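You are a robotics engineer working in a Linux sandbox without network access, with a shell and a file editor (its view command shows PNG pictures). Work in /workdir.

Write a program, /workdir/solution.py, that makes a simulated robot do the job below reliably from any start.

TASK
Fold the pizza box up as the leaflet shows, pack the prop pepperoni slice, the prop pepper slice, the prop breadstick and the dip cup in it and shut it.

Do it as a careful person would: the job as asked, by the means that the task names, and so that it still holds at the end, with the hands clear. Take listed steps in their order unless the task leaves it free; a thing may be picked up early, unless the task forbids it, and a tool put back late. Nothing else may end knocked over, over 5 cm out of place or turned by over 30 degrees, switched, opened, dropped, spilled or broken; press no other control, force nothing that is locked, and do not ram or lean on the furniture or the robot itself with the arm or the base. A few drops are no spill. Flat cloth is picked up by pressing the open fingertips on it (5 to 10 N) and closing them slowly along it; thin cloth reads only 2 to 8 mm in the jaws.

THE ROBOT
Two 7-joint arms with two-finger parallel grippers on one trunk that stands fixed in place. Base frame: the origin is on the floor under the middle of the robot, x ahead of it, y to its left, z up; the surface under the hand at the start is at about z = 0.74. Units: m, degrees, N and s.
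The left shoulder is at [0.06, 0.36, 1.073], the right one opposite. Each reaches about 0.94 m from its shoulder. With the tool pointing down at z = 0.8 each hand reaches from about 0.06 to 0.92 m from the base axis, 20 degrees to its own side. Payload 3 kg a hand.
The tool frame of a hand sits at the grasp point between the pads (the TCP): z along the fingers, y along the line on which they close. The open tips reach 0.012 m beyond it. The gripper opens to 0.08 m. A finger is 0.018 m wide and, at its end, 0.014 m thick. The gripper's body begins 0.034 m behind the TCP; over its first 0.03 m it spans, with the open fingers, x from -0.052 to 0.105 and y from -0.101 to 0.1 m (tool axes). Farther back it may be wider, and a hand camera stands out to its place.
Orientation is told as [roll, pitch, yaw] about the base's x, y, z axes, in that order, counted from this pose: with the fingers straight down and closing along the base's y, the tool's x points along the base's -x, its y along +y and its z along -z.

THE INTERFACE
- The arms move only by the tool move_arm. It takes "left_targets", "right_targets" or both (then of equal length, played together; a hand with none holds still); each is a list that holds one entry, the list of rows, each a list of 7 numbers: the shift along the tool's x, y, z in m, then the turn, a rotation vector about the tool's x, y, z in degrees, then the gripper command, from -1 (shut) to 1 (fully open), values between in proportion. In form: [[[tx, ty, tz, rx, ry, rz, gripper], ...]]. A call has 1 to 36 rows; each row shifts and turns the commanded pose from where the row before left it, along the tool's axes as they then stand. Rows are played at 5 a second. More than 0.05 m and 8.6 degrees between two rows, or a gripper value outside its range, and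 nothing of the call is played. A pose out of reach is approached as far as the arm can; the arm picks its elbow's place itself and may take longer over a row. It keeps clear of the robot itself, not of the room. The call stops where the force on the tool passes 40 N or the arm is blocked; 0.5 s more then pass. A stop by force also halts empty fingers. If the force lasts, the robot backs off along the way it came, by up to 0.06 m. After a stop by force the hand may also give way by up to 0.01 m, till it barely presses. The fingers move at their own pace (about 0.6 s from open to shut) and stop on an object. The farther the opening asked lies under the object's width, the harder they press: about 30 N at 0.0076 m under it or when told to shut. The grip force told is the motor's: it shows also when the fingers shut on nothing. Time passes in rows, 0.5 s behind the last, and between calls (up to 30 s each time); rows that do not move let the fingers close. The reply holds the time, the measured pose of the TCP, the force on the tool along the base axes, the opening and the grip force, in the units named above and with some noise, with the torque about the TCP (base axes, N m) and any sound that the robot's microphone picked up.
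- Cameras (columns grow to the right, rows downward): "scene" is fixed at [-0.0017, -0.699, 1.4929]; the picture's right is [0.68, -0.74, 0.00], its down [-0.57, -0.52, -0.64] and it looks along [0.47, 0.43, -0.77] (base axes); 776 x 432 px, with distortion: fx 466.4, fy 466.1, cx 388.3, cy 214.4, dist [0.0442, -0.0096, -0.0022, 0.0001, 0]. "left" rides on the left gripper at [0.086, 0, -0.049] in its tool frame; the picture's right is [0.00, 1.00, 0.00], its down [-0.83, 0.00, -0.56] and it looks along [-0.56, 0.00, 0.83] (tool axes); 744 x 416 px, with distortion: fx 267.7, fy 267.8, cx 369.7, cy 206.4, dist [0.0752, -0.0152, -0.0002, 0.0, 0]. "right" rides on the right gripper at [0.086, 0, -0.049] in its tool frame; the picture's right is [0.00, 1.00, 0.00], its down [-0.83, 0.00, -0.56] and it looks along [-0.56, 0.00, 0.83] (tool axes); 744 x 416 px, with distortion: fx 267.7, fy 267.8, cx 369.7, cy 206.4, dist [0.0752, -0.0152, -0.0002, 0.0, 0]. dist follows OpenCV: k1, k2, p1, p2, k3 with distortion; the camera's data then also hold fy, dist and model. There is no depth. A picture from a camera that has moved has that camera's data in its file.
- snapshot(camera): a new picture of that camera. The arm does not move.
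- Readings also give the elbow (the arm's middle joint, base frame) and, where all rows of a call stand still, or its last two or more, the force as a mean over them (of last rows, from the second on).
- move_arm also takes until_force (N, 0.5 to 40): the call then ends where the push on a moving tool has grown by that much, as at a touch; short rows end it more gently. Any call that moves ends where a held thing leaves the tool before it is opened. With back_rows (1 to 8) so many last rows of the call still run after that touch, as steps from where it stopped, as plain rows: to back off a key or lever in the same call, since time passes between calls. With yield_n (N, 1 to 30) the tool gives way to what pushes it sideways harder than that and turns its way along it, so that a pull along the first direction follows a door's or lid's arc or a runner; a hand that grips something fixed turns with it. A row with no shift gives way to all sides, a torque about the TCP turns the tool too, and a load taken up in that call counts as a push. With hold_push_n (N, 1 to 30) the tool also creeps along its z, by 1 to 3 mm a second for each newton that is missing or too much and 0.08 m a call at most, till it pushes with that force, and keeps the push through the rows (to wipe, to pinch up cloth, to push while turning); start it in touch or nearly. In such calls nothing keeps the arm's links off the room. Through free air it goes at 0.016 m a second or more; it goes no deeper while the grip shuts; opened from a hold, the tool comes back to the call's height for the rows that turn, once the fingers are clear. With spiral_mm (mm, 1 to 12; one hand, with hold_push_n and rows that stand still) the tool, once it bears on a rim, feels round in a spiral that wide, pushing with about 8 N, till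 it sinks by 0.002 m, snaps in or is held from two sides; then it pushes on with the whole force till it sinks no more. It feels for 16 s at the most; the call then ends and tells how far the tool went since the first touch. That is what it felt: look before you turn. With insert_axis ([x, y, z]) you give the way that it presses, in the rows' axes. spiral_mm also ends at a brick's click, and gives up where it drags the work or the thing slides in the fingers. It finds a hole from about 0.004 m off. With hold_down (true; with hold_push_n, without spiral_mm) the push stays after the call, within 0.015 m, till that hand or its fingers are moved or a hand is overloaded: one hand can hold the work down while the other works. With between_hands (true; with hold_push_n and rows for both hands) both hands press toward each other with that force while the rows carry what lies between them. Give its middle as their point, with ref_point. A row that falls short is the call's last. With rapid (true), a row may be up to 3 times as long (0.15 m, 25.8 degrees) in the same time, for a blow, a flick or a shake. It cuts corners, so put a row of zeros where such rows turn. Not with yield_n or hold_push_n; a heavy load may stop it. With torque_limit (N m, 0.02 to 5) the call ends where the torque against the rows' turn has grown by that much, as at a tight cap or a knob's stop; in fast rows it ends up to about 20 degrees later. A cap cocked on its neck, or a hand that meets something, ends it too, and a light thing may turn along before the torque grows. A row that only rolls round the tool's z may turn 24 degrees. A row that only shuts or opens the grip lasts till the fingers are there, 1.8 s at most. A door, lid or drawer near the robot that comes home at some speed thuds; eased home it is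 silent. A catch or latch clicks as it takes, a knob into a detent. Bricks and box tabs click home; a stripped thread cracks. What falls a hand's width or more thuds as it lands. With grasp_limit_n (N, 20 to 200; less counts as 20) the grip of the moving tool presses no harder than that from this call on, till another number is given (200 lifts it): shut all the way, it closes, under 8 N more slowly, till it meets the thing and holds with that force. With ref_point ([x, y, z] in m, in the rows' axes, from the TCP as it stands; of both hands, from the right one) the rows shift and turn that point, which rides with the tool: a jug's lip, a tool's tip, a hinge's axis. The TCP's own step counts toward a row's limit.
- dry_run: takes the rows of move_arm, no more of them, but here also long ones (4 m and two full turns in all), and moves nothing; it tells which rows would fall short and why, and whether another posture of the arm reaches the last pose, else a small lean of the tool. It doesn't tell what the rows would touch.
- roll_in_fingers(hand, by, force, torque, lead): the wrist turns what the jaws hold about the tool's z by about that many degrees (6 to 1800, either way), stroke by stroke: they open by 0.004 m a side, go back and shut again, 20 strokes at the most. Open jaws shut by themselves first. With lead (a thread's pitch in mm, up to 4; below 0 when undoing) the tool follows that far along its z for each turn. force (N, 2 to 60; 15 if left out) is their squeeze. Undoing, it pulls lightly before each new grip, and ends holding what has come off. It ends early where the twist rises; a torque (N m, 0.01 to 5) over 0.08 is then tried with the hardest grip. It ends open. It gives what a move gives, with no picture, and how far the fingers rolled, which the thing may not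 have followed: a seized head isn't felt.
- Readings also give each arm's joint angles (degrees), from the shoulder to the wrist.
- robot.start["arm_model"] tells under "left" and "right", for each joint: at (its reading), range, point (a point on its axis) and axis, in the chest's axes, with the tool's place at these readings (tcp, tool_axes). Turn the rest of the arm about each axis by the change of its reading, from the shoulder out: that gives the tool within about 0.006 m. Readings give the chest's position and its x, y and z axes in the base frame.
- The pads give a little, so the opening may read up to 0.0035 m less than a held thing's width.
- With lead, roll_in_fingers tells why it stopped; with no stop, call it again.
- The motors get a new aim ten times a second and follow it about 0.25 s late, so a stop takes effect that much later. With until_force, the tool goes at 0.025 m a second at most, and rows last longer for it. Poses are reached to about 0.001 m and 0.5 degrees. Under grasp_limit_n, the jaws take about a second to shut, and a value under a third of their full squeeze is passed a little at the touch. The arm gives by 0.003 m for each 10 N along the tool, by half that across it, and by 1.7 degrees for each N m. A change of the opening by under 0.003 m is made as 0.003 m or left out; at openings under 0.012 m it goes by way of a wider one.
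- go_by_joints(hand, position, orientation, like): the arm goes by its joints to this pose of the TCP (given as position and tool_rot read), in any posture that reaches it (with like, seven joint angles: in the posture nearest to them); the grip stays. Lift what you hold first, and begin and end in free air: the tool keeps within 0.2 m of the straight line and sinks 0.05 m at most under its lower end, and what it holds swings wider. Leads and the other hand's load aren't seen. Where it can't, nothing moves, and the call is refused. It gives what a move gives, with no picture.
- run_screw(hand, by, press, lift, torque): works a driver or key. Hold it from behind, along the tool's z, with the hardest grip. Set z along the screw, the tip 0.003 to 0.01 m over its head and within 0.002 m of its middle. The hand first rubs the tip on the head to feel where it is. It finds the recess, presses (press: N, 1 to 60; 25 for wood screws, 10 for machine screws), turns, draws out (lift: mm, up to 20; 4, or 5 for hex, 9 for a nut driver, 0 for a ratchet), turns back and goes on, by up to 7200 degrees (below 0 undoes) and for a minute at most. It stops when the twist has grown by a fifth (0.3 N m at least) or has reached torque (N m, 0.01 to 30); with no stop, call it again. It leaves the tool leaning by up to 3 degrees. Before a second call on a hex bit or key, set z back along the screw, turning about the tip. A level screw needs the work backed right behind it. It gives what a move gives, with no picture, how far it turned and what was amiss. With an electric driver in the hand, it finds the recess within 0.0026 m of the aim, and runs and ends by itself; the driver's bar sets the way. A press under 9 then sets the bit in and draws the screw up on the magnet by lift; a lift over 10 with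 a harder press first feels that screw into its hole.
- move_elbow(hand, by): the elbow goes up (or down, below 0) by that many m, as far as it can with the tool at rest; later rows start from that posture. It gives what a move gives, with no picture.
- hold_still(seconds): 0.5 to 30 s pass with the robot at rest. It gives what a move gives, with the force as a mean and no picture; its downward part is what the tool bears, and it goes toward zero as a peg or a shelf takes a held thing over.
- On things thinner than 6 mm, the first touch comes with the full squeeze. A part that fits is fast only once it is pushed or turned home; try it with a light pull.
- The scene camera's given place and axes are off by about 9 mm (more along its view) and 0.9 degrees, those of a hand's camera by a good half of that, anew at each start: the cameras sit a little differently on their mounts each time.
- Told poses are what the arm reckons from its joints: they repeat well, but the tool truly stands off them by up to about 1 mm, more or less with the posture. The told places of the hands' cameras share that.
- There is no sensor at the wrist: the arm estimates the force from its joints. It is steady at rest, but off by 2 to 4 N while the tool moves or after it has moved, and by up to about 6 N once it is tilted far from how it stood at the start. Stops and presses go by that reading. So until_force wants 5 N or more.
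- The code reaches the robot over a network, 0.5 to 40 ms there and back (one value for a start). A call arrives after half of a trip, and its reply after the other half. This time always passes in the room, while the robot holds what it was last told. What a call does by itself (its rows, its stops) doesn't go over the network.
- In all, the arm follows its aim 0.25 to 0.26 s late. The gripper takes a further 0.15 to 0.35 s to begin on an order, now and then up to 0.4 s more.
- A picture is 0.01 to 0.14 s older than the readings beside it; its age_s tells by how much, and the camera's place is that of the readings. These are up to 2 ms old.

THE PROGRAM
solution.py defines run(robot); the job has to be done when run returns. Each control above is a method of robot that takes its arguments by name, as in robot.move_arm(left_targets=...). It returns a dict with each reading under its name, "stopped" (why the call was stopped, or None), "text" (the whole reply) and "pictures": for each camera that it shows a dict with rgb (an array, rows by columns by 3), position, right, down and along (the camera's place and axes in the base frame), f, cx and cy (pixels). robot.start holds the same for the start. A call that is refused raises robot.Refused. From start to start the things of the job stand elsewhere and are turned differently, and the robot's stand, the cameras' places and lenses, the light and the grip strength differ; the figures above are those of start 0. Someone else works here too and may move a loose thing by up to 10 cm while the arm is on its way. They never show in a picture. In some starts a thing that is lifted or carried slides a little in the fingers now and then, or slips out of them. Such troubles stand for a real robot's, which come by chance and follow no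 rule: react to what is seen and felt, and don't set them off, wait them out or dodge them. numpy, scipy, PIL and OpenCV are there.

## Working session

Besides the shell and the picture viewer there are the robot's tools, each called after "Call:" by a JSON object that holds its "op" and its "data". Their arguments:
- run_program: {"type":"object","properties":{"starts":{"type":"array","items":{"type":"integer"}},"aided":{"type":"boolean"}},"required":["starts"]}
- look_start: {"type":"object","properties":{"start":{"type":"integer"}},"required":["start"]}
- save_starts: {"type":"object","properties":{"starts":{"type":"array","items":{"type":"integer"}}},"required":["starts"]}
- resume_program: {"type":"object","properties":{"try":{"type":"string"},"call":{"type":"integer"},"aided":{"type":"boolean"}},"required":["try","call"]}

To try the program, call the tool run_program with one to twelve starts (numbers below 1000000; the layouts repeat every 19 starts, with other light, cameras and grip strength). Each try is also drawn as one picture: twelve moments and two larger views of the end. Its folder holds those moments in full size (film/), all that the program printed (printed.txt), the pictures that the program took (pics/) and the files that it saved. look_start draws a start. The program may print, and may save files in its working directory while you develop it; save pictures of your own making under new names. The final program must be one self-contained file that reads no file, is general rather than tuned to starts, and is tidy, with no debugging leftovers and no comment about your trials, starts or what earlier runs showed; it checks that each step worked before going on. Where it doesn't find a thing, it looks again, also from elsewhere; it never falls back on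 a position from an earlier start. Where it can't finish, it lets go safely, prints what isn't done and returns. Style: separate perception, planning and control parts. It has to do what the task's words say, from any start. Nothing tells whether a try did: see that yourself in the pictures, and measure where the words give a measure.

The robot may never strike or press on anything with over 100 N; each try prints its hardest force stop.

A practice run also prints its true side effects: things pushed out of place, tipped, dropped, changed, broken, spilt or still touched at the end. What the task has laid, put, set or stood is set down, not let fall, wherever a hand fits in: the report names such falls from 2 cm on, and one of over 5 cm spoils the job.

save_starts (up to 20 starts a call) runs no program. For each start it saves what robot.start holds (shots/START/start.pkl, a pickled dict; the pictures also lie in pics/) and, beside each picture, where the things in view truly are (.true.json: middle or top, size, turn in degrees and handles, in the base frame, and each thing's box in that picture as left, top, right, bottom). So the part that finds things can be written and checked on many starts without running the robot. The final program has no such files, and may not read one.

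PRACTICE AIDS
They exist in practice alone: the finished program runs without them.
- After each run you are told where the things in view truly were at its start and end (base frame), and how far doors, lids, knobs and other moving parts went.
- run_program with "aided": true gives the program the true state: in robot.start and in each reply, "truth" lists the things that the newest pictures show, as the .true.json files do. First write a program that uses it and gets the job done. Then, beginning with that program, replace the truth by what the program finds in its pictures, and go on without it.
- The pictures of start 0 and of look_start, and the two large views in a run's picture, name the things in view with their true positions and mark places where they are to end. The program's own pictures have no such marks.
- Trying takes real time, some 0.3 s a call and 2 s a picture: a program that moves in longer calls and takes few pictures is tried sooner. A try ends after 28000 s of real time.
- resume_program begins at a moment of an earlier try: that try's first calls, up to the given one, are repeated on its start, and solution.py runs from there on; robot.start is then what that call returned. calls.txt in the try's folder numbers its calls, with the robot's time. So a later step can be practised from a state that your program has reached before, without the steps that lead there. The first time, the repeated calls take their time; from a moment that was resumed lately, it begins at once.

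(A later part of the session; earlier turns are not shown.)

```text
start 174: the program ran to its end; ended at 908 s after 484 calls; force stops 0; side effects: none; picture: runs/115_start174/film.png
truly, at the start (base frame, m): pizza box middle [0.643, -0.117, 0.741], turned 150.0 degrees; prop pepperoni slice middle [0.478, 0.217, 0.751], turned 111.0 degrees; pizza box inside top [0.643, -0.119, 0.743], turned 150.0 degrees; prop pepper slice middle [0.646, 0.308, 0.751], turned 128.0 degrees; prop breadstick middle [0.779, 0.35, 0.751], turned -109.0 degrees; dip cup middle [0.541, 0.36, 0.753], turned -30.0 degrees; pizza box right side middle [0.542, -0.058, 0.741], turned to 0.0 degrees (shut 90.0, open 0.0); pizza box back wall middle [0.582, -0.223, 0.741], turned to -0.0 degrees (shut 90.0, open 0.0); pizza box left side middle [0.745, -0.176, 0.741], turned to 0.0 degrees (shut 90.0, open 0.0); pizza box front wall middle [0.705, -0.012, 0.741], turned to -0.0 degrees (shut 90.0, open 0.0); pizza box right back ear middle [0.481, -0.164, 0.741], turned to 0.0 degrees (shut 90.0, open 0.0); pizza box left back ear middle [0.683, -0.282, 0.741], turned to 0.0 degrees (shut 90.0, open 0.0); pizza box wall top middle [0.719, 0.013, 0.741], turned to -0.0 degrees (shut 90.0, open 0.0); pizza box right front ear middle [0.604, 0.047, 0.741], turned to -0.0 degrees (shut 90.0, open 0.0); pizza box left front ear middle [0.806, -0.07, 0.741], turned to -0.0 degrees (shut 90.0, open 0.0); pizza box inner wall middle [0.734, 0.038, 0.741], turned to 0.0 degrees (shut 90.0, open 0.0)
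truly, at the end (base frame, m): pizza box middle [0.486, 0.094, 0.741], turned -178.0 degrees; pizza box wall top middle [0.484, 0.188, 0.793], turned to 85.8 degrees (shut 90.0, open 0.0); pizza box right front ear middle [0.421, 0.186, 0.767], turned to 89.6 degrees (shut 90.0, open 0.0); pizza box front wall middle [0.484, 0.191, 0.767], turned to 89.5 degrees (shut 90.0, open 0.0); pizza box inner wall middle [0.484, 0.184, 0.768], turned to 93.4 degrees (shut 90.0, open 0.0); pizza box lid flap middle [0.484, 0.179, 0.765], turned to 85.7 degrees (shut 90.0, open 0.0); pizza box lid middle [0.487, 0.087, 0.789], turned to 94.1 degrees (shut 90.0, open 0.0); pizza box right side middle [0.395, 0.092, 0.767], turned to 89.6 degrees (shut 90.0, open 0.0); pizza box right lid wing middle [0.401, 0.088, 0.769], turned to 94.8 degrees (shut 90.0, open 0.0); pizza box left side middle [0.578, 0.097, 0.767], turned to 89.6 degrees (shut 90.0, open 0.0); pizza box right back ear middle [0.426, -0.001, 0.767], turned to 89.6 degrees (shut 90.0, open 0.0); pizza box back wall middle [0.489, -0.003, 0.767], turned to 87.8 degrees (shut 90.0, open 0.0)
truly, parts that move: pizza box right side turns from 90 (shut) to 0 (open) degrees: 0 at the start, 0 to 143.4 on the way, 89.6 at the end; pizza box back wall turns from 90 (shut) to 0 (open) degrees: -0 at the start, -0.6 to 90.5 on the way, 87.8 at the end; pizza box left side turns from 90 (shut) to 0 (open) degrees: 0 at the start, 0 to 146.3 on the way, 89.6 at the end; pizza box front wall turns from 90 (shut) to 0 (open) degrees: -0 at the start, -0 to 91.2 on the way, 89.5 at the end; pizza box right back ear turns from 90 (shut) to 0 (open) degrees: 0 at the start, -20.2 to 152.2 on the way, 89.6 at the end; pizza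 box left back ear turns from 90 (shut) to 0 (open) degrees: 0 at the start, -27.9 to 149 on the way, 89.4 at the end; pizza box wall top turns from 90 (shut) to 0 (open) degrees: -0 at the start, -0 to 98.1 on the way, 85.8 at the end; pizza box right front ear turns from 90 (shut) to 0 (open) degrees: -0 at the start, -20.2 to 148.3 on the way, 89.6 at the end
pack the breadstick: the prop is not where it was seen
The box is folded, packed and shut.

start 175: the program ran to its end; ended at 912 s after 474 calls; force stops 0; side effects: none; picture: runs/115_start175/film.png
truly, at the start (base frame, m): pizza box middle [0.577, -0.093, 0.741], turned 178.0 degrees; prop pepperoni slice middle [0.571, 0.389, 0.751], turned 32.0 degrees; pizza box inside top [0.577, -0.095, 0.743], turned 178.0 degrees; prop pepper slice middle [0.692, 0.187, 0.751], turned -151.0 degrees; prop breadstick middle [0.502, 0.203, 0.751], turned -101.0 degrees; dip cup middle [0.365, 0.243, 0.753], turned 131.0 degrees; pizza box right back ear middle [0.457, -0.211, 0.741], turned to 0.0 degrees (shut 90.0, open 0.0); pizza box right side middle [0.46, -0.09, 0.741], turned to 0.0 degrees (shut 90.0, open 0.0); pizza box back wall middle [0.574, -0.215, 0.741], turned to -0.0 degrees (shut 90.0, open 0.0); pizza box right lid wing middle [0.463, -0.333, 0.741], turned to 0.0 degrees (shut 90.0, open 0.0); pizza box lid middle [0.57, -0.332, 0.741], turned to 0.0 degrees (shut 90.0, open 0.0); pizza box left back ear middle [0.691, -0.218, 0.741], turned to 0.0 degrees (shut 90.0, open 0.0); pizza box left side middle [0.694, -0.096, 0.741], turned to 0.0 degrees (shut 90.0, open 0.0); pizza box right front ear middle [0.463, 0.033, 0.741], turned to -0.0 degrees (shut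 90.0, open 0.0); pizza box front wall middle [0.58, 0.029, 0.741], turned to -0.0 degrees (shut 90.0, open 0.0); pizza box wall top middle [0.581, 0.058, 0.741], turned to -0.0 degrees (shut 90.0, open 0.0)
truly, at the end (base frame, m): pizza box wall top middle [0.48, 0.189, 0.793], turned to 84.9 degrees (shut 90.0, open 0.0); pizza box right front ear middle [0.417, 0.186, 0.767], turned to 89.6 degrees (shut 90.0, open 0.0); pizza box front wall middle [0.48, 0.192, 0.767], turned to 89.5 degrees (shut 90.0, open 0.0); pizza box inner wall middle [0.48, 0.185, 0.768], turned to 94.3 degrees (shut 90.0, open 0.0); pizza box lid flap middle [0.48, 0.182, 0.765], turned to 87.8 degrees (shut 90.0, open 0.0); pizza box lid middle [0.484, 0.09, 0.789], turned to 92.3 degrees (shut 90.0, open 0.0); pizza box right lid wing middle [0.398, 0.09, 0.769], turned to 94.4 degrees (shut 90.0, open 0.0); pizza box right side middle [0.392, 0.092, 0.767], turned to 89.5 degrees (shut 90.0, open 0.0); pizza box left side middle [0.575, 0.099, 0.767], turned to 89.5 degrees (shut 90.0, open 0.0); pizza box right back ear middle [0.424, 0.0, 0.767], turned to 89.6 degrees (shut 90.0, open 0.0); pizza box back wall middle [0.487, -0.001, 0.767], turned to 89.7 degrees (shut 90.0, open 0.0)
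truly, parts that move: pizza box right back ear turns from 90 (shut) to 0 (open) degrees: 0 at the start, -17.6 to 149.4 on the way, 89.6 at the end; pizza box right side turns from 90 (shut) to 0 (open) degrees: 0 at the start, 0 to 142.5 on the way, 89.5 at the end; pizza box back wall turns from 90 (shut) to 0 (open) degrees: -0 at the start, -0.8 to 90.5 on the way, 89.7 at the end; pizza box right lid wing turns from 90 (shut) to 0 (open) degrees: 0 at the start, 0 to 158.4 on the way, 94.4 at the end; pizza box lid turns from 90 (shut) to 0 (open) degrees: 0 at the start, -1.6 to 92.3 on the way, 92.3 at the end; pizza box left back ear turns from 90 (shut) to 0 (open) degrees: 0 at the start, -27.9 to 148.4 on the way, 89.6 at the end; pizza box left side turns from 90 (shut) to 0 (open) degrees: 0 at the start, 0 to 146.5 on the way, 89.5 at the end; pizza box right front ear turns from 90 (shut) to 0 (open) degrees: -0 at the start, -17.6 to 149.7 on the way, 89.6 at the end
The box is folded, packed and shut.

start 176: the program ran to its end; ended at 984 s after 510 calls; force stops 0; side effects: none; picture: runs/115_start176/film.png
truly, at the start (base frame, m): pizza box middle [0.52, -0.373, 0.741], turned 148.0 degrees; prop pepperoni slice middle [0.62, 0.169, 0.751], turned 20.0 degrees; pizza box inside top [0.519, -0.375, 0.743], turned 148.0 degrees; prop pepper slice middle [0.586, -0.094, 0.751], turned -122.0 degrees; prop breadstick middle [0.442, 0.077, 0.751], turned 30.0 degrees; dip cup middle [0.687, 0.046, 0.753], turned 55.0 degrees; pizza box front wall middle [0.584, -0.269, 0.741], turned to -0.0 degrees (shut 90.0, open 0.0); pizza box wall top middle [0.599, -0.245, 0.741], turned to -0.0 degrees (shut 90.0, open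 0.0); pizza box left side middle [0.619, -0.435, 0.741], turned to 0.0 degrees (shut 90.0, open 0.0); pizza box left front ear middle [0.684, -0.33, 0.741], turned to -0.0 degrees (shut 90.0, open 0.0); pizza box right side middle [0.42, -0.312, 0.741], turned to 0.0 degrees (shut 90.0, open 0.0); pizza box inner wall middle [0.614, -0.22, 0.741], turned to 0.0 degrees (shut 90.0, open 0.0); pizza box right front ear middle [0.484, -0.208, 0.741], turned to -0.0 degrees (shut 90.0, open 0.0); pizza box back wall middle [0.456, -0.477, 0.741], turned to -0.0 degrees (shut 90.0, open 0.0); pizza box left back ear middle [0.555, -0.538, 0.741], turned to 0.0 degrees (shut 90.0, open 0.0); pizza box right back ear middle [0.356, -0.415, 0.741], turned to 0.0 degrees (shut 90.0, open 0.0)
truly, at the end (base frame, m): pizza box wall top middle [0.487, 0.186, 0.793], turned to 84.7 degrees (shut 90.0, open 0.0); pizza box right front ear middle [0.424, 0.185, 0.767], turned to 89.6 degrees (shut 90.0, open 0.0); pizza box front wall middle [0.487, 0.19, 0.767], turned to 89.5 degrees (shut 90.0, open 0.0); pizza box inner wall middle [0.487, 0.183, 0.768], turned to 94.5 degrees (shut 90.0, open 0.0); pizza box lid flap middle [0.487, 0.179, 0.765], turned to 88.1 degrees (shut 90.0, open 0.0); pizza box lid middle [0.489, 0.088, 0.789], turned to 92.1 degrees (shut 90.0, open 0.0); pizza box right lid wing middle [0.404, 0.088, 0.769], turned to 95.1 degrees (shut 90.0, open 0.0); pizza box right side middle [0.397, 0.091, 0.767], turned to 89.5 degrees (shut 90.0, open 0.0); pizza box left side middle [0.581, 0.095, 0.767], turned to 89.5 degrees (shut 90.0, open 0.0); pizza box right back ear middle [0.429, -0.002, 0.767], turned to 89.6 degrees (shut 90.0, open 0.0);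 pizza box back wall middle [0.492, -0.004, 0.767], turned to 90.0 degrees (shut 90.0, open 0.0)
truly, parts that move: pizza box front wall turns from 90 (shut) to 0 (open) degrees: -0 at the start, -0 to 91.2 on the way, 89.5 at the end; pizza box wall top turns from 90 (shut) to 0 (open) degrees: -0 at the start, -0 to 97.6 on the way, 84.7 at the end; pizza box left side turns from 90 (shut) to 0 (open) degrees: 0 at the start, -0.1 to 146.6 on the way, 89.5 at the end; pizza box left front ear turns from 90 (shut) to 0 (open) degrees: -0 at the start, -27.9 to 146.8 on the way, 89.6 at the end; pizza box right side turns from 90 (shut) to 0 (open) degrees: 0 at the start, 0 to 142.5 on the way, 89.5 at the end; pizza box inner wall turns from 90 (shut) to 0 (open) degrees: 0 at the start, 0 to 107.8 on the way, 94.5 at the end; pizza box right front ear turns from 90 (shut) to 0 (open) degrees: -0 at the start, -17.8 to 150.7 on the way, 89.6 at the end; pizza box back wall turns from 90 (shut) to 0 (open) degrees: -0 at the start, -0.9 to 90.5 on the way, 90 at the end
The box is folded, packed and shut.

start 178: the program ran to its end; ended at 871 s after 456 calls; force stops 0; side effects: none; picture: runs/115_start178/film.png
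truly, at the start (base frame, m): pizza box middle [0.631, -0.15, 0.741], turned -178.0 degrees; prop pepperoni slice middle [0.604, 0.209, 0.751], turned -155.0 degrees; pizza box inside top [0.631, -0.151, 0.743], turned -178.0 degrees; prop pepper slice middle [0.715, 0.135, 0.751], turned -155.0 degrees; prop breadstick middle [0.464, 0.268, 0.751], turned 82.0 degrees; dip cup middle [0.711, 0.286, 0.753], turned -162.0 degrees; pizza box right side middle [0.514, -0.154, 0.741], turned to 0.0 degrees (shut 90.0, open 0.0); pizza box front wall middle [0.627, -0.028, 0.741], turned to -0.0 degrees (shut 90.0, open 0.0); pizza box right front ear middle [0.51, -0.031, 0.741], turned to -0.0 degrees (shut 90.0, open 0.0); pizza box wall top middle [0.626, 0.001, 0.741], turned to -0.0 degrees (shut 90.0, open 0.0); pizza box right back ear middle [0.518, -0.275, 0.741], turned to 0.0 degrees (shut 90.0, open 0.0); pizza box back wall middle [0.635, -0.272, 0.741], turned to -0.0 degrees (shut 90.0, open 0.0); pizza box inner wall middle [0.625, 0.03, 0.741], turned to 0.0 degrees (shut 90.0, open 0.0); pizza box left side middle [0.748, -0.146, 0.741], turned to 0.0 degrees (shut 90.0, open 0.0); pizza box left front ear middle [0.744, -0.023, 0.741], turned to -0.0 degrees (shut 90.0, open 0.0); pizza box left back ear middle [0.752, -0.268, 0.741], turned to 0.0 degrees (shut 90.0, open 0.0)
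truly, at the end (base frame, m): pizza box wall top middle [0.489, 0.187, 0.793], turned to 84.4 degrees (shut 90.0, open 0.0); pizza box right front ear middle [0.426, 0.185, 0.767], turned to 89.6 degrees (shut 90.0, open 0.0); pizza box front wall middle [0.489, 0.191, 0.767], turned to 89.5 degrees (shut 90.0, open 0.0); pizza box inner wall middle [0.489, 0.183, 0.768], turned to 94.8 degrees (shut 90.0, open 0.0); pizza box lid flap middle [0.489, 0.18, 0.765], turned to 88.1 degrees (shut 90.0, open 0.0); pizza box lid middle [0.492, 0.089, 0.789], turned to 92.1 degrees (shut 90.0, open 0.0); pizza box right lid wing middle [0.406, 0.089, 0.769], turned to 95.0 degrees (shut 90.0, open 0.0); pizza box right side middle [0.4, 0.091, 0.767], turned to 89.5 degrees (shut 90.0, open 0.0); pizza box left side middle [0.583, 0.096, 0.767], turned to 89.5 degrees (shut 90.0, open 0.0); pizza box right back ear middle [0.431, -0.001, 0.767], turned to 89.6 degrees (shut 90.0, open 0.0); pizza box back wall middle [0.494, -0.003, 0.767], turned to 89.9 degrees (shut 90.0, open 0.0)
truly, parts that move: pizza box right side turns from 90 (shut) to 0 (open) degrees: 0 at the start, 0 to 142.3 on the way, 89.5 at the end; pizza box front wall turns from 90 (shut) to 0 (open) degrees: -0 at the start, -0 to 91.2 on the way, 89.5 at the end; pizza box right front ear turns from 90 (shut) to 0 (open) degrees: -0 at the start, -17.1 to 148.5 on the way, 89.6 at the end; pizza box wall top turns from 90 (shut) to 0 (open) degrees: -0 at the start, -0 to 97.8 on the way, 84.4 at the end; pizza box right back ear turns from 90 (shut) to 0 (open) degrees: 0 at the start, -17.1 to 150 on the way, 89.6 at the end; pizza box back wall turns from 90 (shut) to 0 (open) degrees: -0 at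 the start, -0.9 to 90.5 on the way, 89.9 at the end; pizza box inner wall turns from 90 (shut) to 0 (open) degrees: 0 at the start, 0 to 108.5 on the way, 94.8 at the end; pizza box left side turns from 90 (shut) to 0 (open) degrees: 0 at the start, -0.1 to 146.6 on the way, 89.5 at the end
The box is folded, packed and shut.

start 179: the program ran to its end; ended at 995 s after 530 calls; force stops 0; side effects: none; picture: runs/115_start179/film.png
truly, at the start (base frame, m): pizza box middle [0.645, -0.125, 0.741], turned -146.0 degrees; prop pepperoni slice middle [0.64, 0.156, 0.751], turned -128.0 degrees; pizza box inside top [0.646, -0.127, 0.743], turned -146.0 degrees; prop pepper slice middle [0.849, 0.175, 0.751], turned -16.0 degrees; prop breadstick middle [0.827, 0.062, 0.751], turned -27.0 degrees; dip cup middle [0.76, 0.222, 0.753], turned -15.0 degrees; pizza box right back ear middle [0.616, -0.291, 0.741], turned to 0.0 degrees (shut 90.0, open 0.0); pizza box back wall middle [0.713, -0.227, 0.741], turned to -0.0 degrees (shut 90.0, open 0.0); pizza box right lid wing middle [0.691, -0.386, 0.741], turned to 0.0 degrees (shut 90.0, open 0.0); pizza box right side middle [0.548, -0.19, 0.741], turned to 0.0 degrees (shut 90.0, open 0.0); pizza box lid middle [0.778, -0.324, 0.741], turned to 0.0 degrees (shut 90.0, open 0.0); pizza box left back ear middle [0.81, -0.161, 0.741], turned to 0.0 degrees (shut 90.0, open 0.0); pizza box right front ear middle [0.48, -0.088, 0.741], turned to -0.0 degrees (shut 90.0, open 0.0); pizza box left lid wing middle [0.869, -0.267, 0.741], turned to 0.0 degrees (shut 90.0, open 0.0); pizza box lid flap middle [0.841, -0.417, 0.741], turned to 0.0 degrees (shut 90.0, open 0.0); pizza box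 left side middle [0.743, -0.06, 0.741], turned to 0.0 degrees (shut 90.0, open 0.0)
truly, at the end (base frame, m): pizza box wall top middle [0.484, 0.189, 0.793], turned to 84.5 degrees (shut 90.0, open 0.0); pizza box right front ear middle [0.421, 0.186, 0.767], turned to 89.6 degrees (shut 90.0, open 0.0); pizza box front wall middle [0.484, 0.192, 0.767], turned to 89.5 degrees (shut 90.0, open 0.0); pizza box inner wall middle [0.484, 0.185, 0.768], turned to 94.7 degrees (shut 90.0, open 0.0); pizza box lid flap middle [0.484, 0.181, 0.765], turned to 88.2 degrees (shut 90.0, open 0.0); pizza box lid middle [0.489, 0.09, 0.789], turned to 92.0 degrees (shut 90.0, open 0.0); pizza box right lid wing middle [0.403, 0.089, 0.769], turned to 94.8 degrees (shut 90.0, open 0.0); pizza box right side middle [0.397, 0.091, 0.767], turned to 89.5 degrees (shut 90.0, open 0.0); pizza box left side middle [0.58, 0.1, 0.767], turned to 89.5 degrees (shut 90.0, open 0.0); pizza box right back ear middle [0.43, -0.001, 0.767], turned to 89.6 degrees (shut 90.0, open 0.0); pizza box back wall middle [0.493, -0.001, 0.767], turned to 89.9 degrees (shut 90.0, open 0.0)
truly, parts that move: pizza box right back ear turns from 90 (shut) to 0 (open) degrees: 0 at the start, -18.1 to 151.4 on the way, 89.6 at the end; pizza box back wall turns from 90 (shut) to 0 (open) degrees: -0 at the start, -0.9 to 90.5 on the way, 89.9 at the end; pizza box right lid wing turns from 90 (shut) to 0 (open) degrees: 0 at the start, 0 to 159.1 on the way, 94.8 at the end; pizza box right side turns from 90 (shut) to 0 (open) degrees: 0 at the start, 0 to 142.7 on the way, 89.5 at the end; pizza box lid turns from 90 (shut) to 0 (open) degrees: 0 at the start, -1.6 to 92 on the way, 92 at the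 end; pizza box left back ear turns from 90 (shut) to 0 (open) degrees: 0 at the start, -27.2 to 150.9 on the way, 89.6 at the end; pizza box right front ear turns from 90 (shut) to 0 (open) degrees: -0 at the start, -18.1 to 148.1 on the way, 89.6 at the end; pizza box left lid wing turns from 90 (shut) to 0 (open) degrees: 0 at the start, 0 to 158.3 on the way, 94.3 at the end
The box is folded, packed and shut.

start 180: the program ran to its end; ended at 971 s after 512 calls; force stops 0; side effects: none; picture: runs/115_start180/film.png
truly, at the start (base frame, m): pizza box middle [0.561, -0.149, 0.741], turned -148.0 degrees; prop pepperoni slice middle [0.809, 0.056, 0.751], turned -153.0 degrees; pizza box inside top [0.562, -0.15, 0.743], turned -148.0 degrees; prop pepper slice middle [0.699, 0.054, 0.751], turned -107.0 degrees; prop breadstick middle [0.699, 0.206, 0.751], turned -41.0 degrees; dip cup middle [0.584, 0.103, 0.753], turned -127.0 degrees; pizza box back wall middle [0.626, -0.253, 0.741], turned to -0.0 degrees (shut 90.0, open 0.0); pizza box right back ear middle [0.527, -0.314, 0.741], turned to 0.0 degrees (shut 90.0, open 0.0); pizza box lid middle [0.688, -0.352, 0.741], turned to 0.0 degrees (shut 90.0, open 0.0); pizza box right lid wing middle [0.599, -0.411, 0.741], turned to 0.0 degrees (shut 90.0, open 0.0); pizza box left back ear middle [0.725, -0.19, 0.741], turned to 0.0 degrees (shut 90.0, open 0.0); pizza box right side middle [0.462, -0.211, 0.741], turned to 0.0 degrees (shut 90.0, open 0.0); pizza box left lid wing middle [0.781, -0.298, 0.741], turned to 0.0 degrees (shut 90.0, open 0.0); pizza box left side middle [0.66, -0.087, 0.741], turned to 0.0 degrees (shut 90.0, open 0.0); pizza box lid flap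 middle [0.748, -0.447, 0.741], turned to 0.0 degrees (shut 90.0, open 0.0); pizza box left front ear middle [0.595, 0.017, 0.741], turned to -0.0 degrees (shut 90.0, open 0.0)
truly, at the end (base frame, m): pizza box wall top middle [0.487, 0.187, 0.793], turned to 85.0 degrees (shut 90.0, open 0.0); pizza box right front ear middle [0.424, 0.186, 0.767], turned to 89.6 degrees (shut 90.0, open 0.0); pizza box front wall middle [0.487, 0.19, 0.767], turned to 89.5 degrees (shut 90.0, open 0.0); pizza box inner wall middle [0.487, 0.183, 0.768], turned to 94.1 degrees (shut 90.0, open 0.0); pizza box lid flap middle [0.487, 0.18, 0.765], turned to 88.1 degrees (shut 90.0, open 0.0); pizza box lid middle [0.489, 0.088, 0.789], turned to 92.1 degrees (shut 90.0, open 0.0); pizza box right lid wing middle [0.404, 0.089, 0.769], turned to 95.1 degrees (shut 90.0, open 0.0); pizza box right side middle [0.397, 0.092, 0.767], turned to 89.5 degrees (shut 90.0, open 0.0); pizza box left side middle [0.581, 0.095, 0.767], turned to 89.5 degrees (shut 90.0, open 0.0); pizza box right back ear middle [0.428, -0.001, 0.767], turned to 89.6 degrees (shut 90.0, open 0.0); pizza box back wall middle [0.491, -0.003, 0.767], turned to 89.9 degrees (shut 90.0, open 0.0)
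truly, parts that move: pizza box back wall turns from 90 (shut) to 0 (open) degrees: -0 at the start, -0.8 to 90.5 on the way, 89.9 at the end; pizza box right back ear turns from 90 (shut) to 0 (open) degrees: 0 at the start, -17.7 to 150.3 on the way, 89.6 at the end; pizza box lid turns from 90 (shut) to 0 (open) degrees: 0 at the start, -1.6 to 92.1 on the way, 92.1 at the end; pizza box right lid wing turns from 90 (shut) to 0 (open) degrees: 0 at the start, 0 to 159.6 on the way, 95.1 at the end; pizza box left back ear turns from 90 (shut) to 0 (open) degrees: 0 at the start, -27.1 to 150.5 on the way, 89.6 at the end; pizza box right side turns from 90 (shut) to 0 (open) degrees: 0 at the start, -0.1 to 142.5 on the way, 89.5 at the end; pizza box left lid wing turns from 90 (shut) to 0 (open) degrees: 0 at the start, 0 to 154.2 on the way, 91.8 at the end; pizza box left side turns from 90 (shut) to 0 (open) degrees: 0 at the start, 0 to 146 on the way, 89.5 at the end
The box is folded, packed and shut.

start 183: the program ran to its end; ended at 186 s after 137 calls; force stops 0; side effects: none; picture: runs/115_start183/film.png
truly, at the start (base frame, m): pizza box middle [0.569, -0.284, 0.741], turned 141.0 degrees; prop pepperoni slice middle [0.519, 0.084, 0.751], turned 74.0 degrees; pizza box inside top [0.568, -0.286, 0.743], turned 141.0 degrees; prop pepper slice middle [0.689, -0.009, 0.751], turned -73.0 degrees; prop breadstick middle [0.794, 0.099, 0.751], turned -15.0 degrees; dip cup middle [0.591, 0.23, 0.753], turned -57.0 degrees; pizza box back wall middle [0.492, -0.38, 0.741], turned to -0.0 degrees (shut 90.0, open 0.0); pizza box right side middle [0.477, -0.211, 0.741], turned to 0.0 degrees (shut 90.0, open 0.0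); pizza box right back ear middle [0.401, -0.306, 0.741], turned to 0.0 degrees (shut 90.0, open 0.0); pizza box left side middle [0.66, -0.358, 0.741], turned to 0.0 degrees (shut 90.0, open 0.0); pizza box front wall middle [0.645, -0.189, 0.741], turned to -0.0 degrees (shut 90.0, open 0.0); pizza box left back ear middle [0.583, -0.453, 0.741], turned to 0.0 degrees (shut 90.0, open 0.0); pizza box right front ear middle [0.554, -0.116, 0.741], turned to -0.0 degrees (shut 90.0, open 0.0); pizza box wall top middle [0.663, -0.167, 0.741], turned to -0.0 degrees (shut 90.0, open 0.0); pizza box lid middle [0.419, -0.471, 0.741], turned to 0.0 degrees (shut 90.0, open 0.0); pizza box left front ear middle [0.737, -0.262, 0.741], turned to -0.0 degrees (shut 90.0, open 0.0)
truly, at the end (base frame, m): pizza box middle [0.569, -0.284, 0.741], turned 141.0 degrees; prop pepperoni slice middle [0.674, 0.133, 0.751], turned 1.0 degrees; pizza box inside top [0.568, -0.286, 0.743], turned 141.0 degrees; prop pepper slice middle [0.686, 0.05, 0.751], turned -111.0 degrees; prop breadstick middle [0.794, 0.099, 0.751], turned -15.0 degrees; dip cup middle [0.646, 0.261, 0.753], turned -57.0 degrees; pizza box back wall middle [0.492, -0.38, 0.741], turned to -0.0 degrees (shut 90.0, open 0.0); pizza box left back ear middle [0.583, -0.453, 0.741], turned to 0.0 degrees (shut 90.0, open 0.0); pizza box right back ear middle [0.401, -0.306, 0.741], turned to 0.0 degrees (shut 90.0, open 0.0); pizza box left side middle [0.66, -0.358, 0.741], turned to 0.0 degrees (shut 90.0, open 0.0); pizza box lid middle [0.419, -0.471, 0.741], turned to 0.0 degrees (shut 90.0, open 0.0); pizza box right side middle [0.477, -0.211, 0.741], turned to 0.0 degrees (shut 90.0, open 0.0); pizza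 box left lid wing middle [0.5, -0.541, 0.741], turned to 0.0 degrees (shut 90.0, open 0.0); pizza box right lid wing middle [0.333, -0.406, 0.741], turned to 0.0 degrees (shut 90.0, open 0.0); pizza box front wall middle [0.645, -0.189, 0.741], turned to -0.0 degrees (shut 90.0, open 0.0)
truly, parts that move: pizza box back wall turns from 90 (shut) to 0 (open) degrees: -0 at the start, -0 to -0 on the way, -0 at the end; pizza box right side turns from 90 (shut) to 0 (open) degrees: 0 at the start, 0 to 0 on the way, 0 at the end; pizza box right back ear turns from 90 (shut) to 0 (open) degrees: 0 at the start, 0 to 0 on the way, 0 at the end; pizza box left side turns from 90 (shut) to 0 (open) degrees: 0 at the start, 0 to 0 on the way, 0 at the end; pizza box front wall turns from 90 (shut) to 0 (open) degrees: -0 at the start, -0 to -0 on the way, -0 at the end; pizza box left back ear turns from 90 (shut) to 0 (open) degrees: 0 at the start, 0 to 0 on the way, 0 at the end; pizza box right front ear turns from 90 (shut) to 0 (open) degrees: -0 at the start, -0 to -0 on the way, -0 at the end; pizza box wall top turns from 90 (shut) to 0 (open) degrees: -0 at the start, -0 to -0 on the way, -0 at the end
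clear the props away: stopped in row 2 (left hand): the held thing left the tool; the commanded pose is now the measured one
clear the props away: stopped in row 9 (left hand): the held thing left the tool; the commanded pose is now the measured one
Stopped: the pepper slice is nowhere to be seen. Not done: lay the blank out, fetch the props, fold the side walls, fold the ears, fold the front wall, fold the flap and the wings, stand the lid up, pack the props, shut the box.

start 184: the program ran to its end; ended at 942 s after 487 calls; force stops 1, the hardest at 45 N; side effects: none; picture: runs/115_start184/film.png
truly, at the start (base frame, m): pizza box middle [0.43, -0.162, 0.741], turned -171.0 degrees; prop pepperoni slice middle [0.478, 0.301, 0.751], turned 151.0 degrees; pizza box inside top [0.431, -0.164, 0.743], turned -171.0 degrees; prop pepper slice middle [0.555, 0.113, 0.751], turned 15.0 degrees; prop breadstick middle [0.75, 0.205, 0.751], turned 164.0 degrees; dip cup middle [0.747, 0.051, 0.753], turned -28.0 degrees; pizza box left side middle [0.546, -0.143, 0.741], turned to 0.0 degrees (shut 90.0, open 0.0); pizza box left front ear middle [0.526, -0.022, 0.741], turned to -0.0 degrees (shut 90.0, open 0.0); pizza box left back ear middle [0.566, -0.263, 0.741], turned to 0.0 degrees (shut 90.0, open 0.0); pizza box front wall middle [0.41, -0.041, 0.741], turned to -0.0 degrees (shut 90.0, open 0.0); pizza box back wall middle [0.45, -0.283, 0.741], turned to -0.0 degrees (shut 90.0, open 0.0); pizza box wall top middle [0.405, -0.013, 0.741], turned to -0.0 degrees (shut 90.0, open 0.0); pizza box inner wall middle [0.401, 0.015, 0.741], turned to 0.0 degrees (shut 90.0, open 0.0); pizza box right side middle [0.315, -0.181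, 0.741], turned to 0.0 degrees (shut 90.0, open 0.0); pizza box right front ear middle [0.295, -0.06, 0.741], turned to -0.0 degrees (shut 90.0, open 0.0); pizza box right back ear middle [0.335, -0.301, 0.741], turned to 0.0 degrees (shut 90.0, open 0.0)
truly, at the end (base frame, m): pizza box middle [0.441, 0.091, 0.741], turned -180.0 degrees; pizza box wall top middle [0.44, 0.185, 0.793], turned to 84.2 degrees (shut 90.0, open 0.0); pizza box right front ear middle [0.378, 0.184, 0.767], turned to 89.6 degrees (shut 90.0, open 0.0); pizza box front wall middle [0.44, 0.188, 0.767], turned to 89.5 degrees (shut 90.0, open 0.0); pizza box inner wall middle [0.44, 0.181, 0.768], turned to 95.0 degrees (shut 90.0, open 0.0); pizza box lid flap middle [0.44, 0.176, 0.766], turned to 85.6 degrees (shut 90.0, open 0.0); pizza box lid middle [0.441, 0.084, 0.79], turned to 94.2 degrees (shut 90.0, open 0.0); pizza box right side middle [0.349, 0.091, 0.767], turned to 89.7 degrees (shut 90.0, open 0.0); pizza box right lid wing middle [0.356, 0.086, 0.769], turned to 94.8 degrees (shut 90.0, open 0.0); pizza box left side middle [0.533, 0.092, 0.767], turned to 89.6 degrees (shut 90.0, open 0.0); pizza box right back ear middle [0.378, -0.003, 0.767], turned to 89.5 degrees (shut 90.0, open 0.0); pizza box back wall middle [0.441, -0.006, 0.767], turned to 87.7 degrees (shut 90.0, open 0.0)
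truly, parts that move: pizza box left side turns from 90 (shut) to 0 (open) degrees: 0 at the start, 0 to 146.6 on the way, 89.6 at the end; pizza box left front ear turns from 90 (shut) to 0 (open) degrees: -0 at the start, -27.9 to 148.3 on the way, 89.6 at the end; pizza box left back ear turns from 90 (shut) to 0 (open) degrees: 0 at the start, -27.9 to 148.8 on the way, 89.4 at the end; pizza box front wall turns from 90 (shut) to 0 (open) degrees: -0 at the start, -0.4 to 91.2 on the way, 89.5 at the end; pizza box back wall turns from 90 (shut) to 0 (open) degrees: -0 at the start, -0.8 to 90.5 on the way, 87.7 at the end; pizza box wall top turns from 90 (shut) to 0 (open) degrees: -0 at the start, -0 to 98.1 on the way, 84.2 at the end; pizza box inner wall turns from 90 (shut) to 0 (open) degrees: 0 at the start, 0 to 108.9 on the way, 95 at the end; pizza box right side turns from 90 (shut) to 0 (open) degrees: 0 at the start, 0 to 142.9 on the way, 89.7 at the end
fold the far wing: stopped in row 7 (right hand): the force on the tool passed its limit at 45 N (the readings are from after the stop); the commanded pose is now the measured one
The box is folded, packed and shut.

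start 187: the program ran to its end; ended at 1026 s after 535 calls; force stops 0; side effects: none; picture: runs/115_start187/film.png
truly, at the start (base frame, m): pizza box middle [0.546, -0.208, 0.741], turned 133.0 degrees; prop pepperoni slice middle [0.568, 0.071, 0.751], turned -172.0 degrees; pizza box inside top [0.545, -0.209, 0.743], turned 133.0 degrees; prop pepper slice middle [0.686, 0.042, 0.751], turned -131.0 degrees; prop breadstick middle [0.728, 0.142, 0.751], turned -50.0 degrees; dip cup middle [0.404, -0.006, 0.753], turned 176.0 degrees; pizza box back wall middle [0.456, -0.291, 0.741], turned to -0.0 degrees (shut 90.0, open 0.0); pizza box left side middle [0.626, -0.293, 0.741], turned to 0.0 degrees (shut 90.0, open 0.0); pizza box right side middle [0.466, -0.122, 0.741], turned to 0.0 degrees (shut 90.0, open 0.0); pizza box front wall middle [0.635, -0.124, 0.741], turned to -0.0 degrees (shut 90.0, open 0.0); pizza box left back ear middle [0.537, -0.376, 0.741], turned to 0.0 degrees (shut 90.0, open 0.0); pizza box right back ear middle [0.377, -0.205, 0.741], turned to 0.0 degrees (shut 90.0, open 0.0); pizza box wall top middle [0.657, -0.105, 0.741], turned to -0.0 degrees (shut 90.0, open 0.0); pizza box left front ear middle [0.715, -0.21, 0.741], turned to -0.0 degrees (shut 90.0, open 0.0); pizza box right front ear middle [0.556, -0.038, 0.741], turned to -0.0 degrees (shut 90.0, open 0.0); pizza box inner wall middle [0.677, -0.085, 0.741], turned to 0.0 degrees (shut 90.0, open 0.0)
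truly, at the end (base frame, m): pizza box middle [0.49, 0.092, 0.741], turned -179.0 degrees; pizza box wall top middle [0.488, 0.186, 0.793], turned to 86.4 degrees (shut 90.0, open 0.0); pizza box right front ear middle [0.425, 0.184, 0.767], turned to 89.6 degrees (shut 90.0, open 0.0); pizza box front wall middle [0.488, 0.189, 0.767], turned to 89.4 degrees (shut 90.0, open 0.0); pizza box inner wall middle [0.488, 0.182, 0.768], turned to 92.8 degrees (shut 90.0, open 0.0); pizza box lid flap middle [0.488, 0.177, 0.765], turned to 85.6 degrees (shut 90.0, open 0.0); pizza box lid middle [0.49, 0.085, 0.789], turned to 94.2 degrees (shut 90.0, open 0.0); pizza box right side middle [0.398, 0.09, 0.767], turned to 89.6 degrees (shut 90.0, open 0.0); pizza box right lid wing middle [0.405, 0.086, 0.769], turned to 95.1 degrees (shut 90.0, open 0.0); pizza box left side middle [0.582, 0.094, 0.767], turned to 89.6 degrees (shut 90.0, open 0.0); pizza box right back ear middle [0.429, -0.003, 0.767], turned to 89.6 degrees (shut 90.0, open 0.0); pizza box back wall middle [0.492, -0.005, 0.767], turned to 87.8 degrees (shut 90.0, open 0.0)
truly, parts that move: pizza box back wall turns from 90 (shut) to 0 (open) degrees: -0 at the start, -0.9 to 90.5 on the way, 87.8 at the end; pizza box left side turns from 90 (shut) to 0 (open) degrees: 0 at the start, 0 to 146.6 on the way, 89.6 at the end; pizza box right side turns from 90 (shut) to 0 (open) degrees: 0 at the start, -0.1 to 143.2 on the way, 89.6 at the end; pizza box front wall turns from 90 (shut) to 0 (open) degrees: -0 at the start, -0 to 91.2 on the way, 89.4 at the end; pizza box left back ear turns from 90 (shut) to 0 (open) degrees: 0 at the start, -27.9 to 150.3 on the way, 89.4 at the end; pizza box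 right back ear turns from 90 (shut) to 0 (open) degrees: 0 at the start, -19.5 to 148.1 on the way, 89.6 at the end; pizza box wall top turns from 90 (shut) to 0 (open) degrees: -0 at the start, -0 to 98 on the way, 86.4 at the end; pizza box left front ear turns from 90 (shut) to 0 (open) degrees: -0 at the start, -27.9 to 150.6 on the way, 89.6 at the end
The box is folded, packed and shut.
```

```bash
cd /workdir && ls runs | tail -30 && ls runs/115_start164 runs/115_start183 && cat runs/115_start164/printed.txt && cat runs/115_start183/printed.txt
```

```text
108_start155
109_start155
110_start155
111_start154
112_start159
112_start162
112_start163
112_start164
112_start165
112_start166
112_start167
112_start168
112_start169
112_start171
112_start177
112_start189
113_start164
114_start164
115_start164
115_start172
115_start173
115_start174
115_start175
115_start176
115_start178
115_start179
115_start180
115_start183
115_start184
115_start187
runs/115_start164:
calls.txt
film
film.png
pics
printed.txt
solution.py

runs/115_start183:
calls.txt
film
film.png
pics
printed.txt
solution.py
pack the pepper slice: stopped in row 8 (left hand): the held thing left the tool; the commanded pose is now the measured one
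Stopped: there is no room in the tray for the dip cup. Not done: pack the props, shut the box.
clear the props away: stopped in row 2 (left hand): the held thing left the tool; the commanded pose is now the measured one
clear the props away: stopped in row 9 (left hand): the held thing left the tool; the commanded pose is now the measured one
Stopped: the pepper slice is nowhere to be seen. Not done: lay the blank out, fetch the props, fold the side walls, fold the ears, fold the front wall, fold the flap and the wings, stand the lid up, pack the props, shut the box.
```

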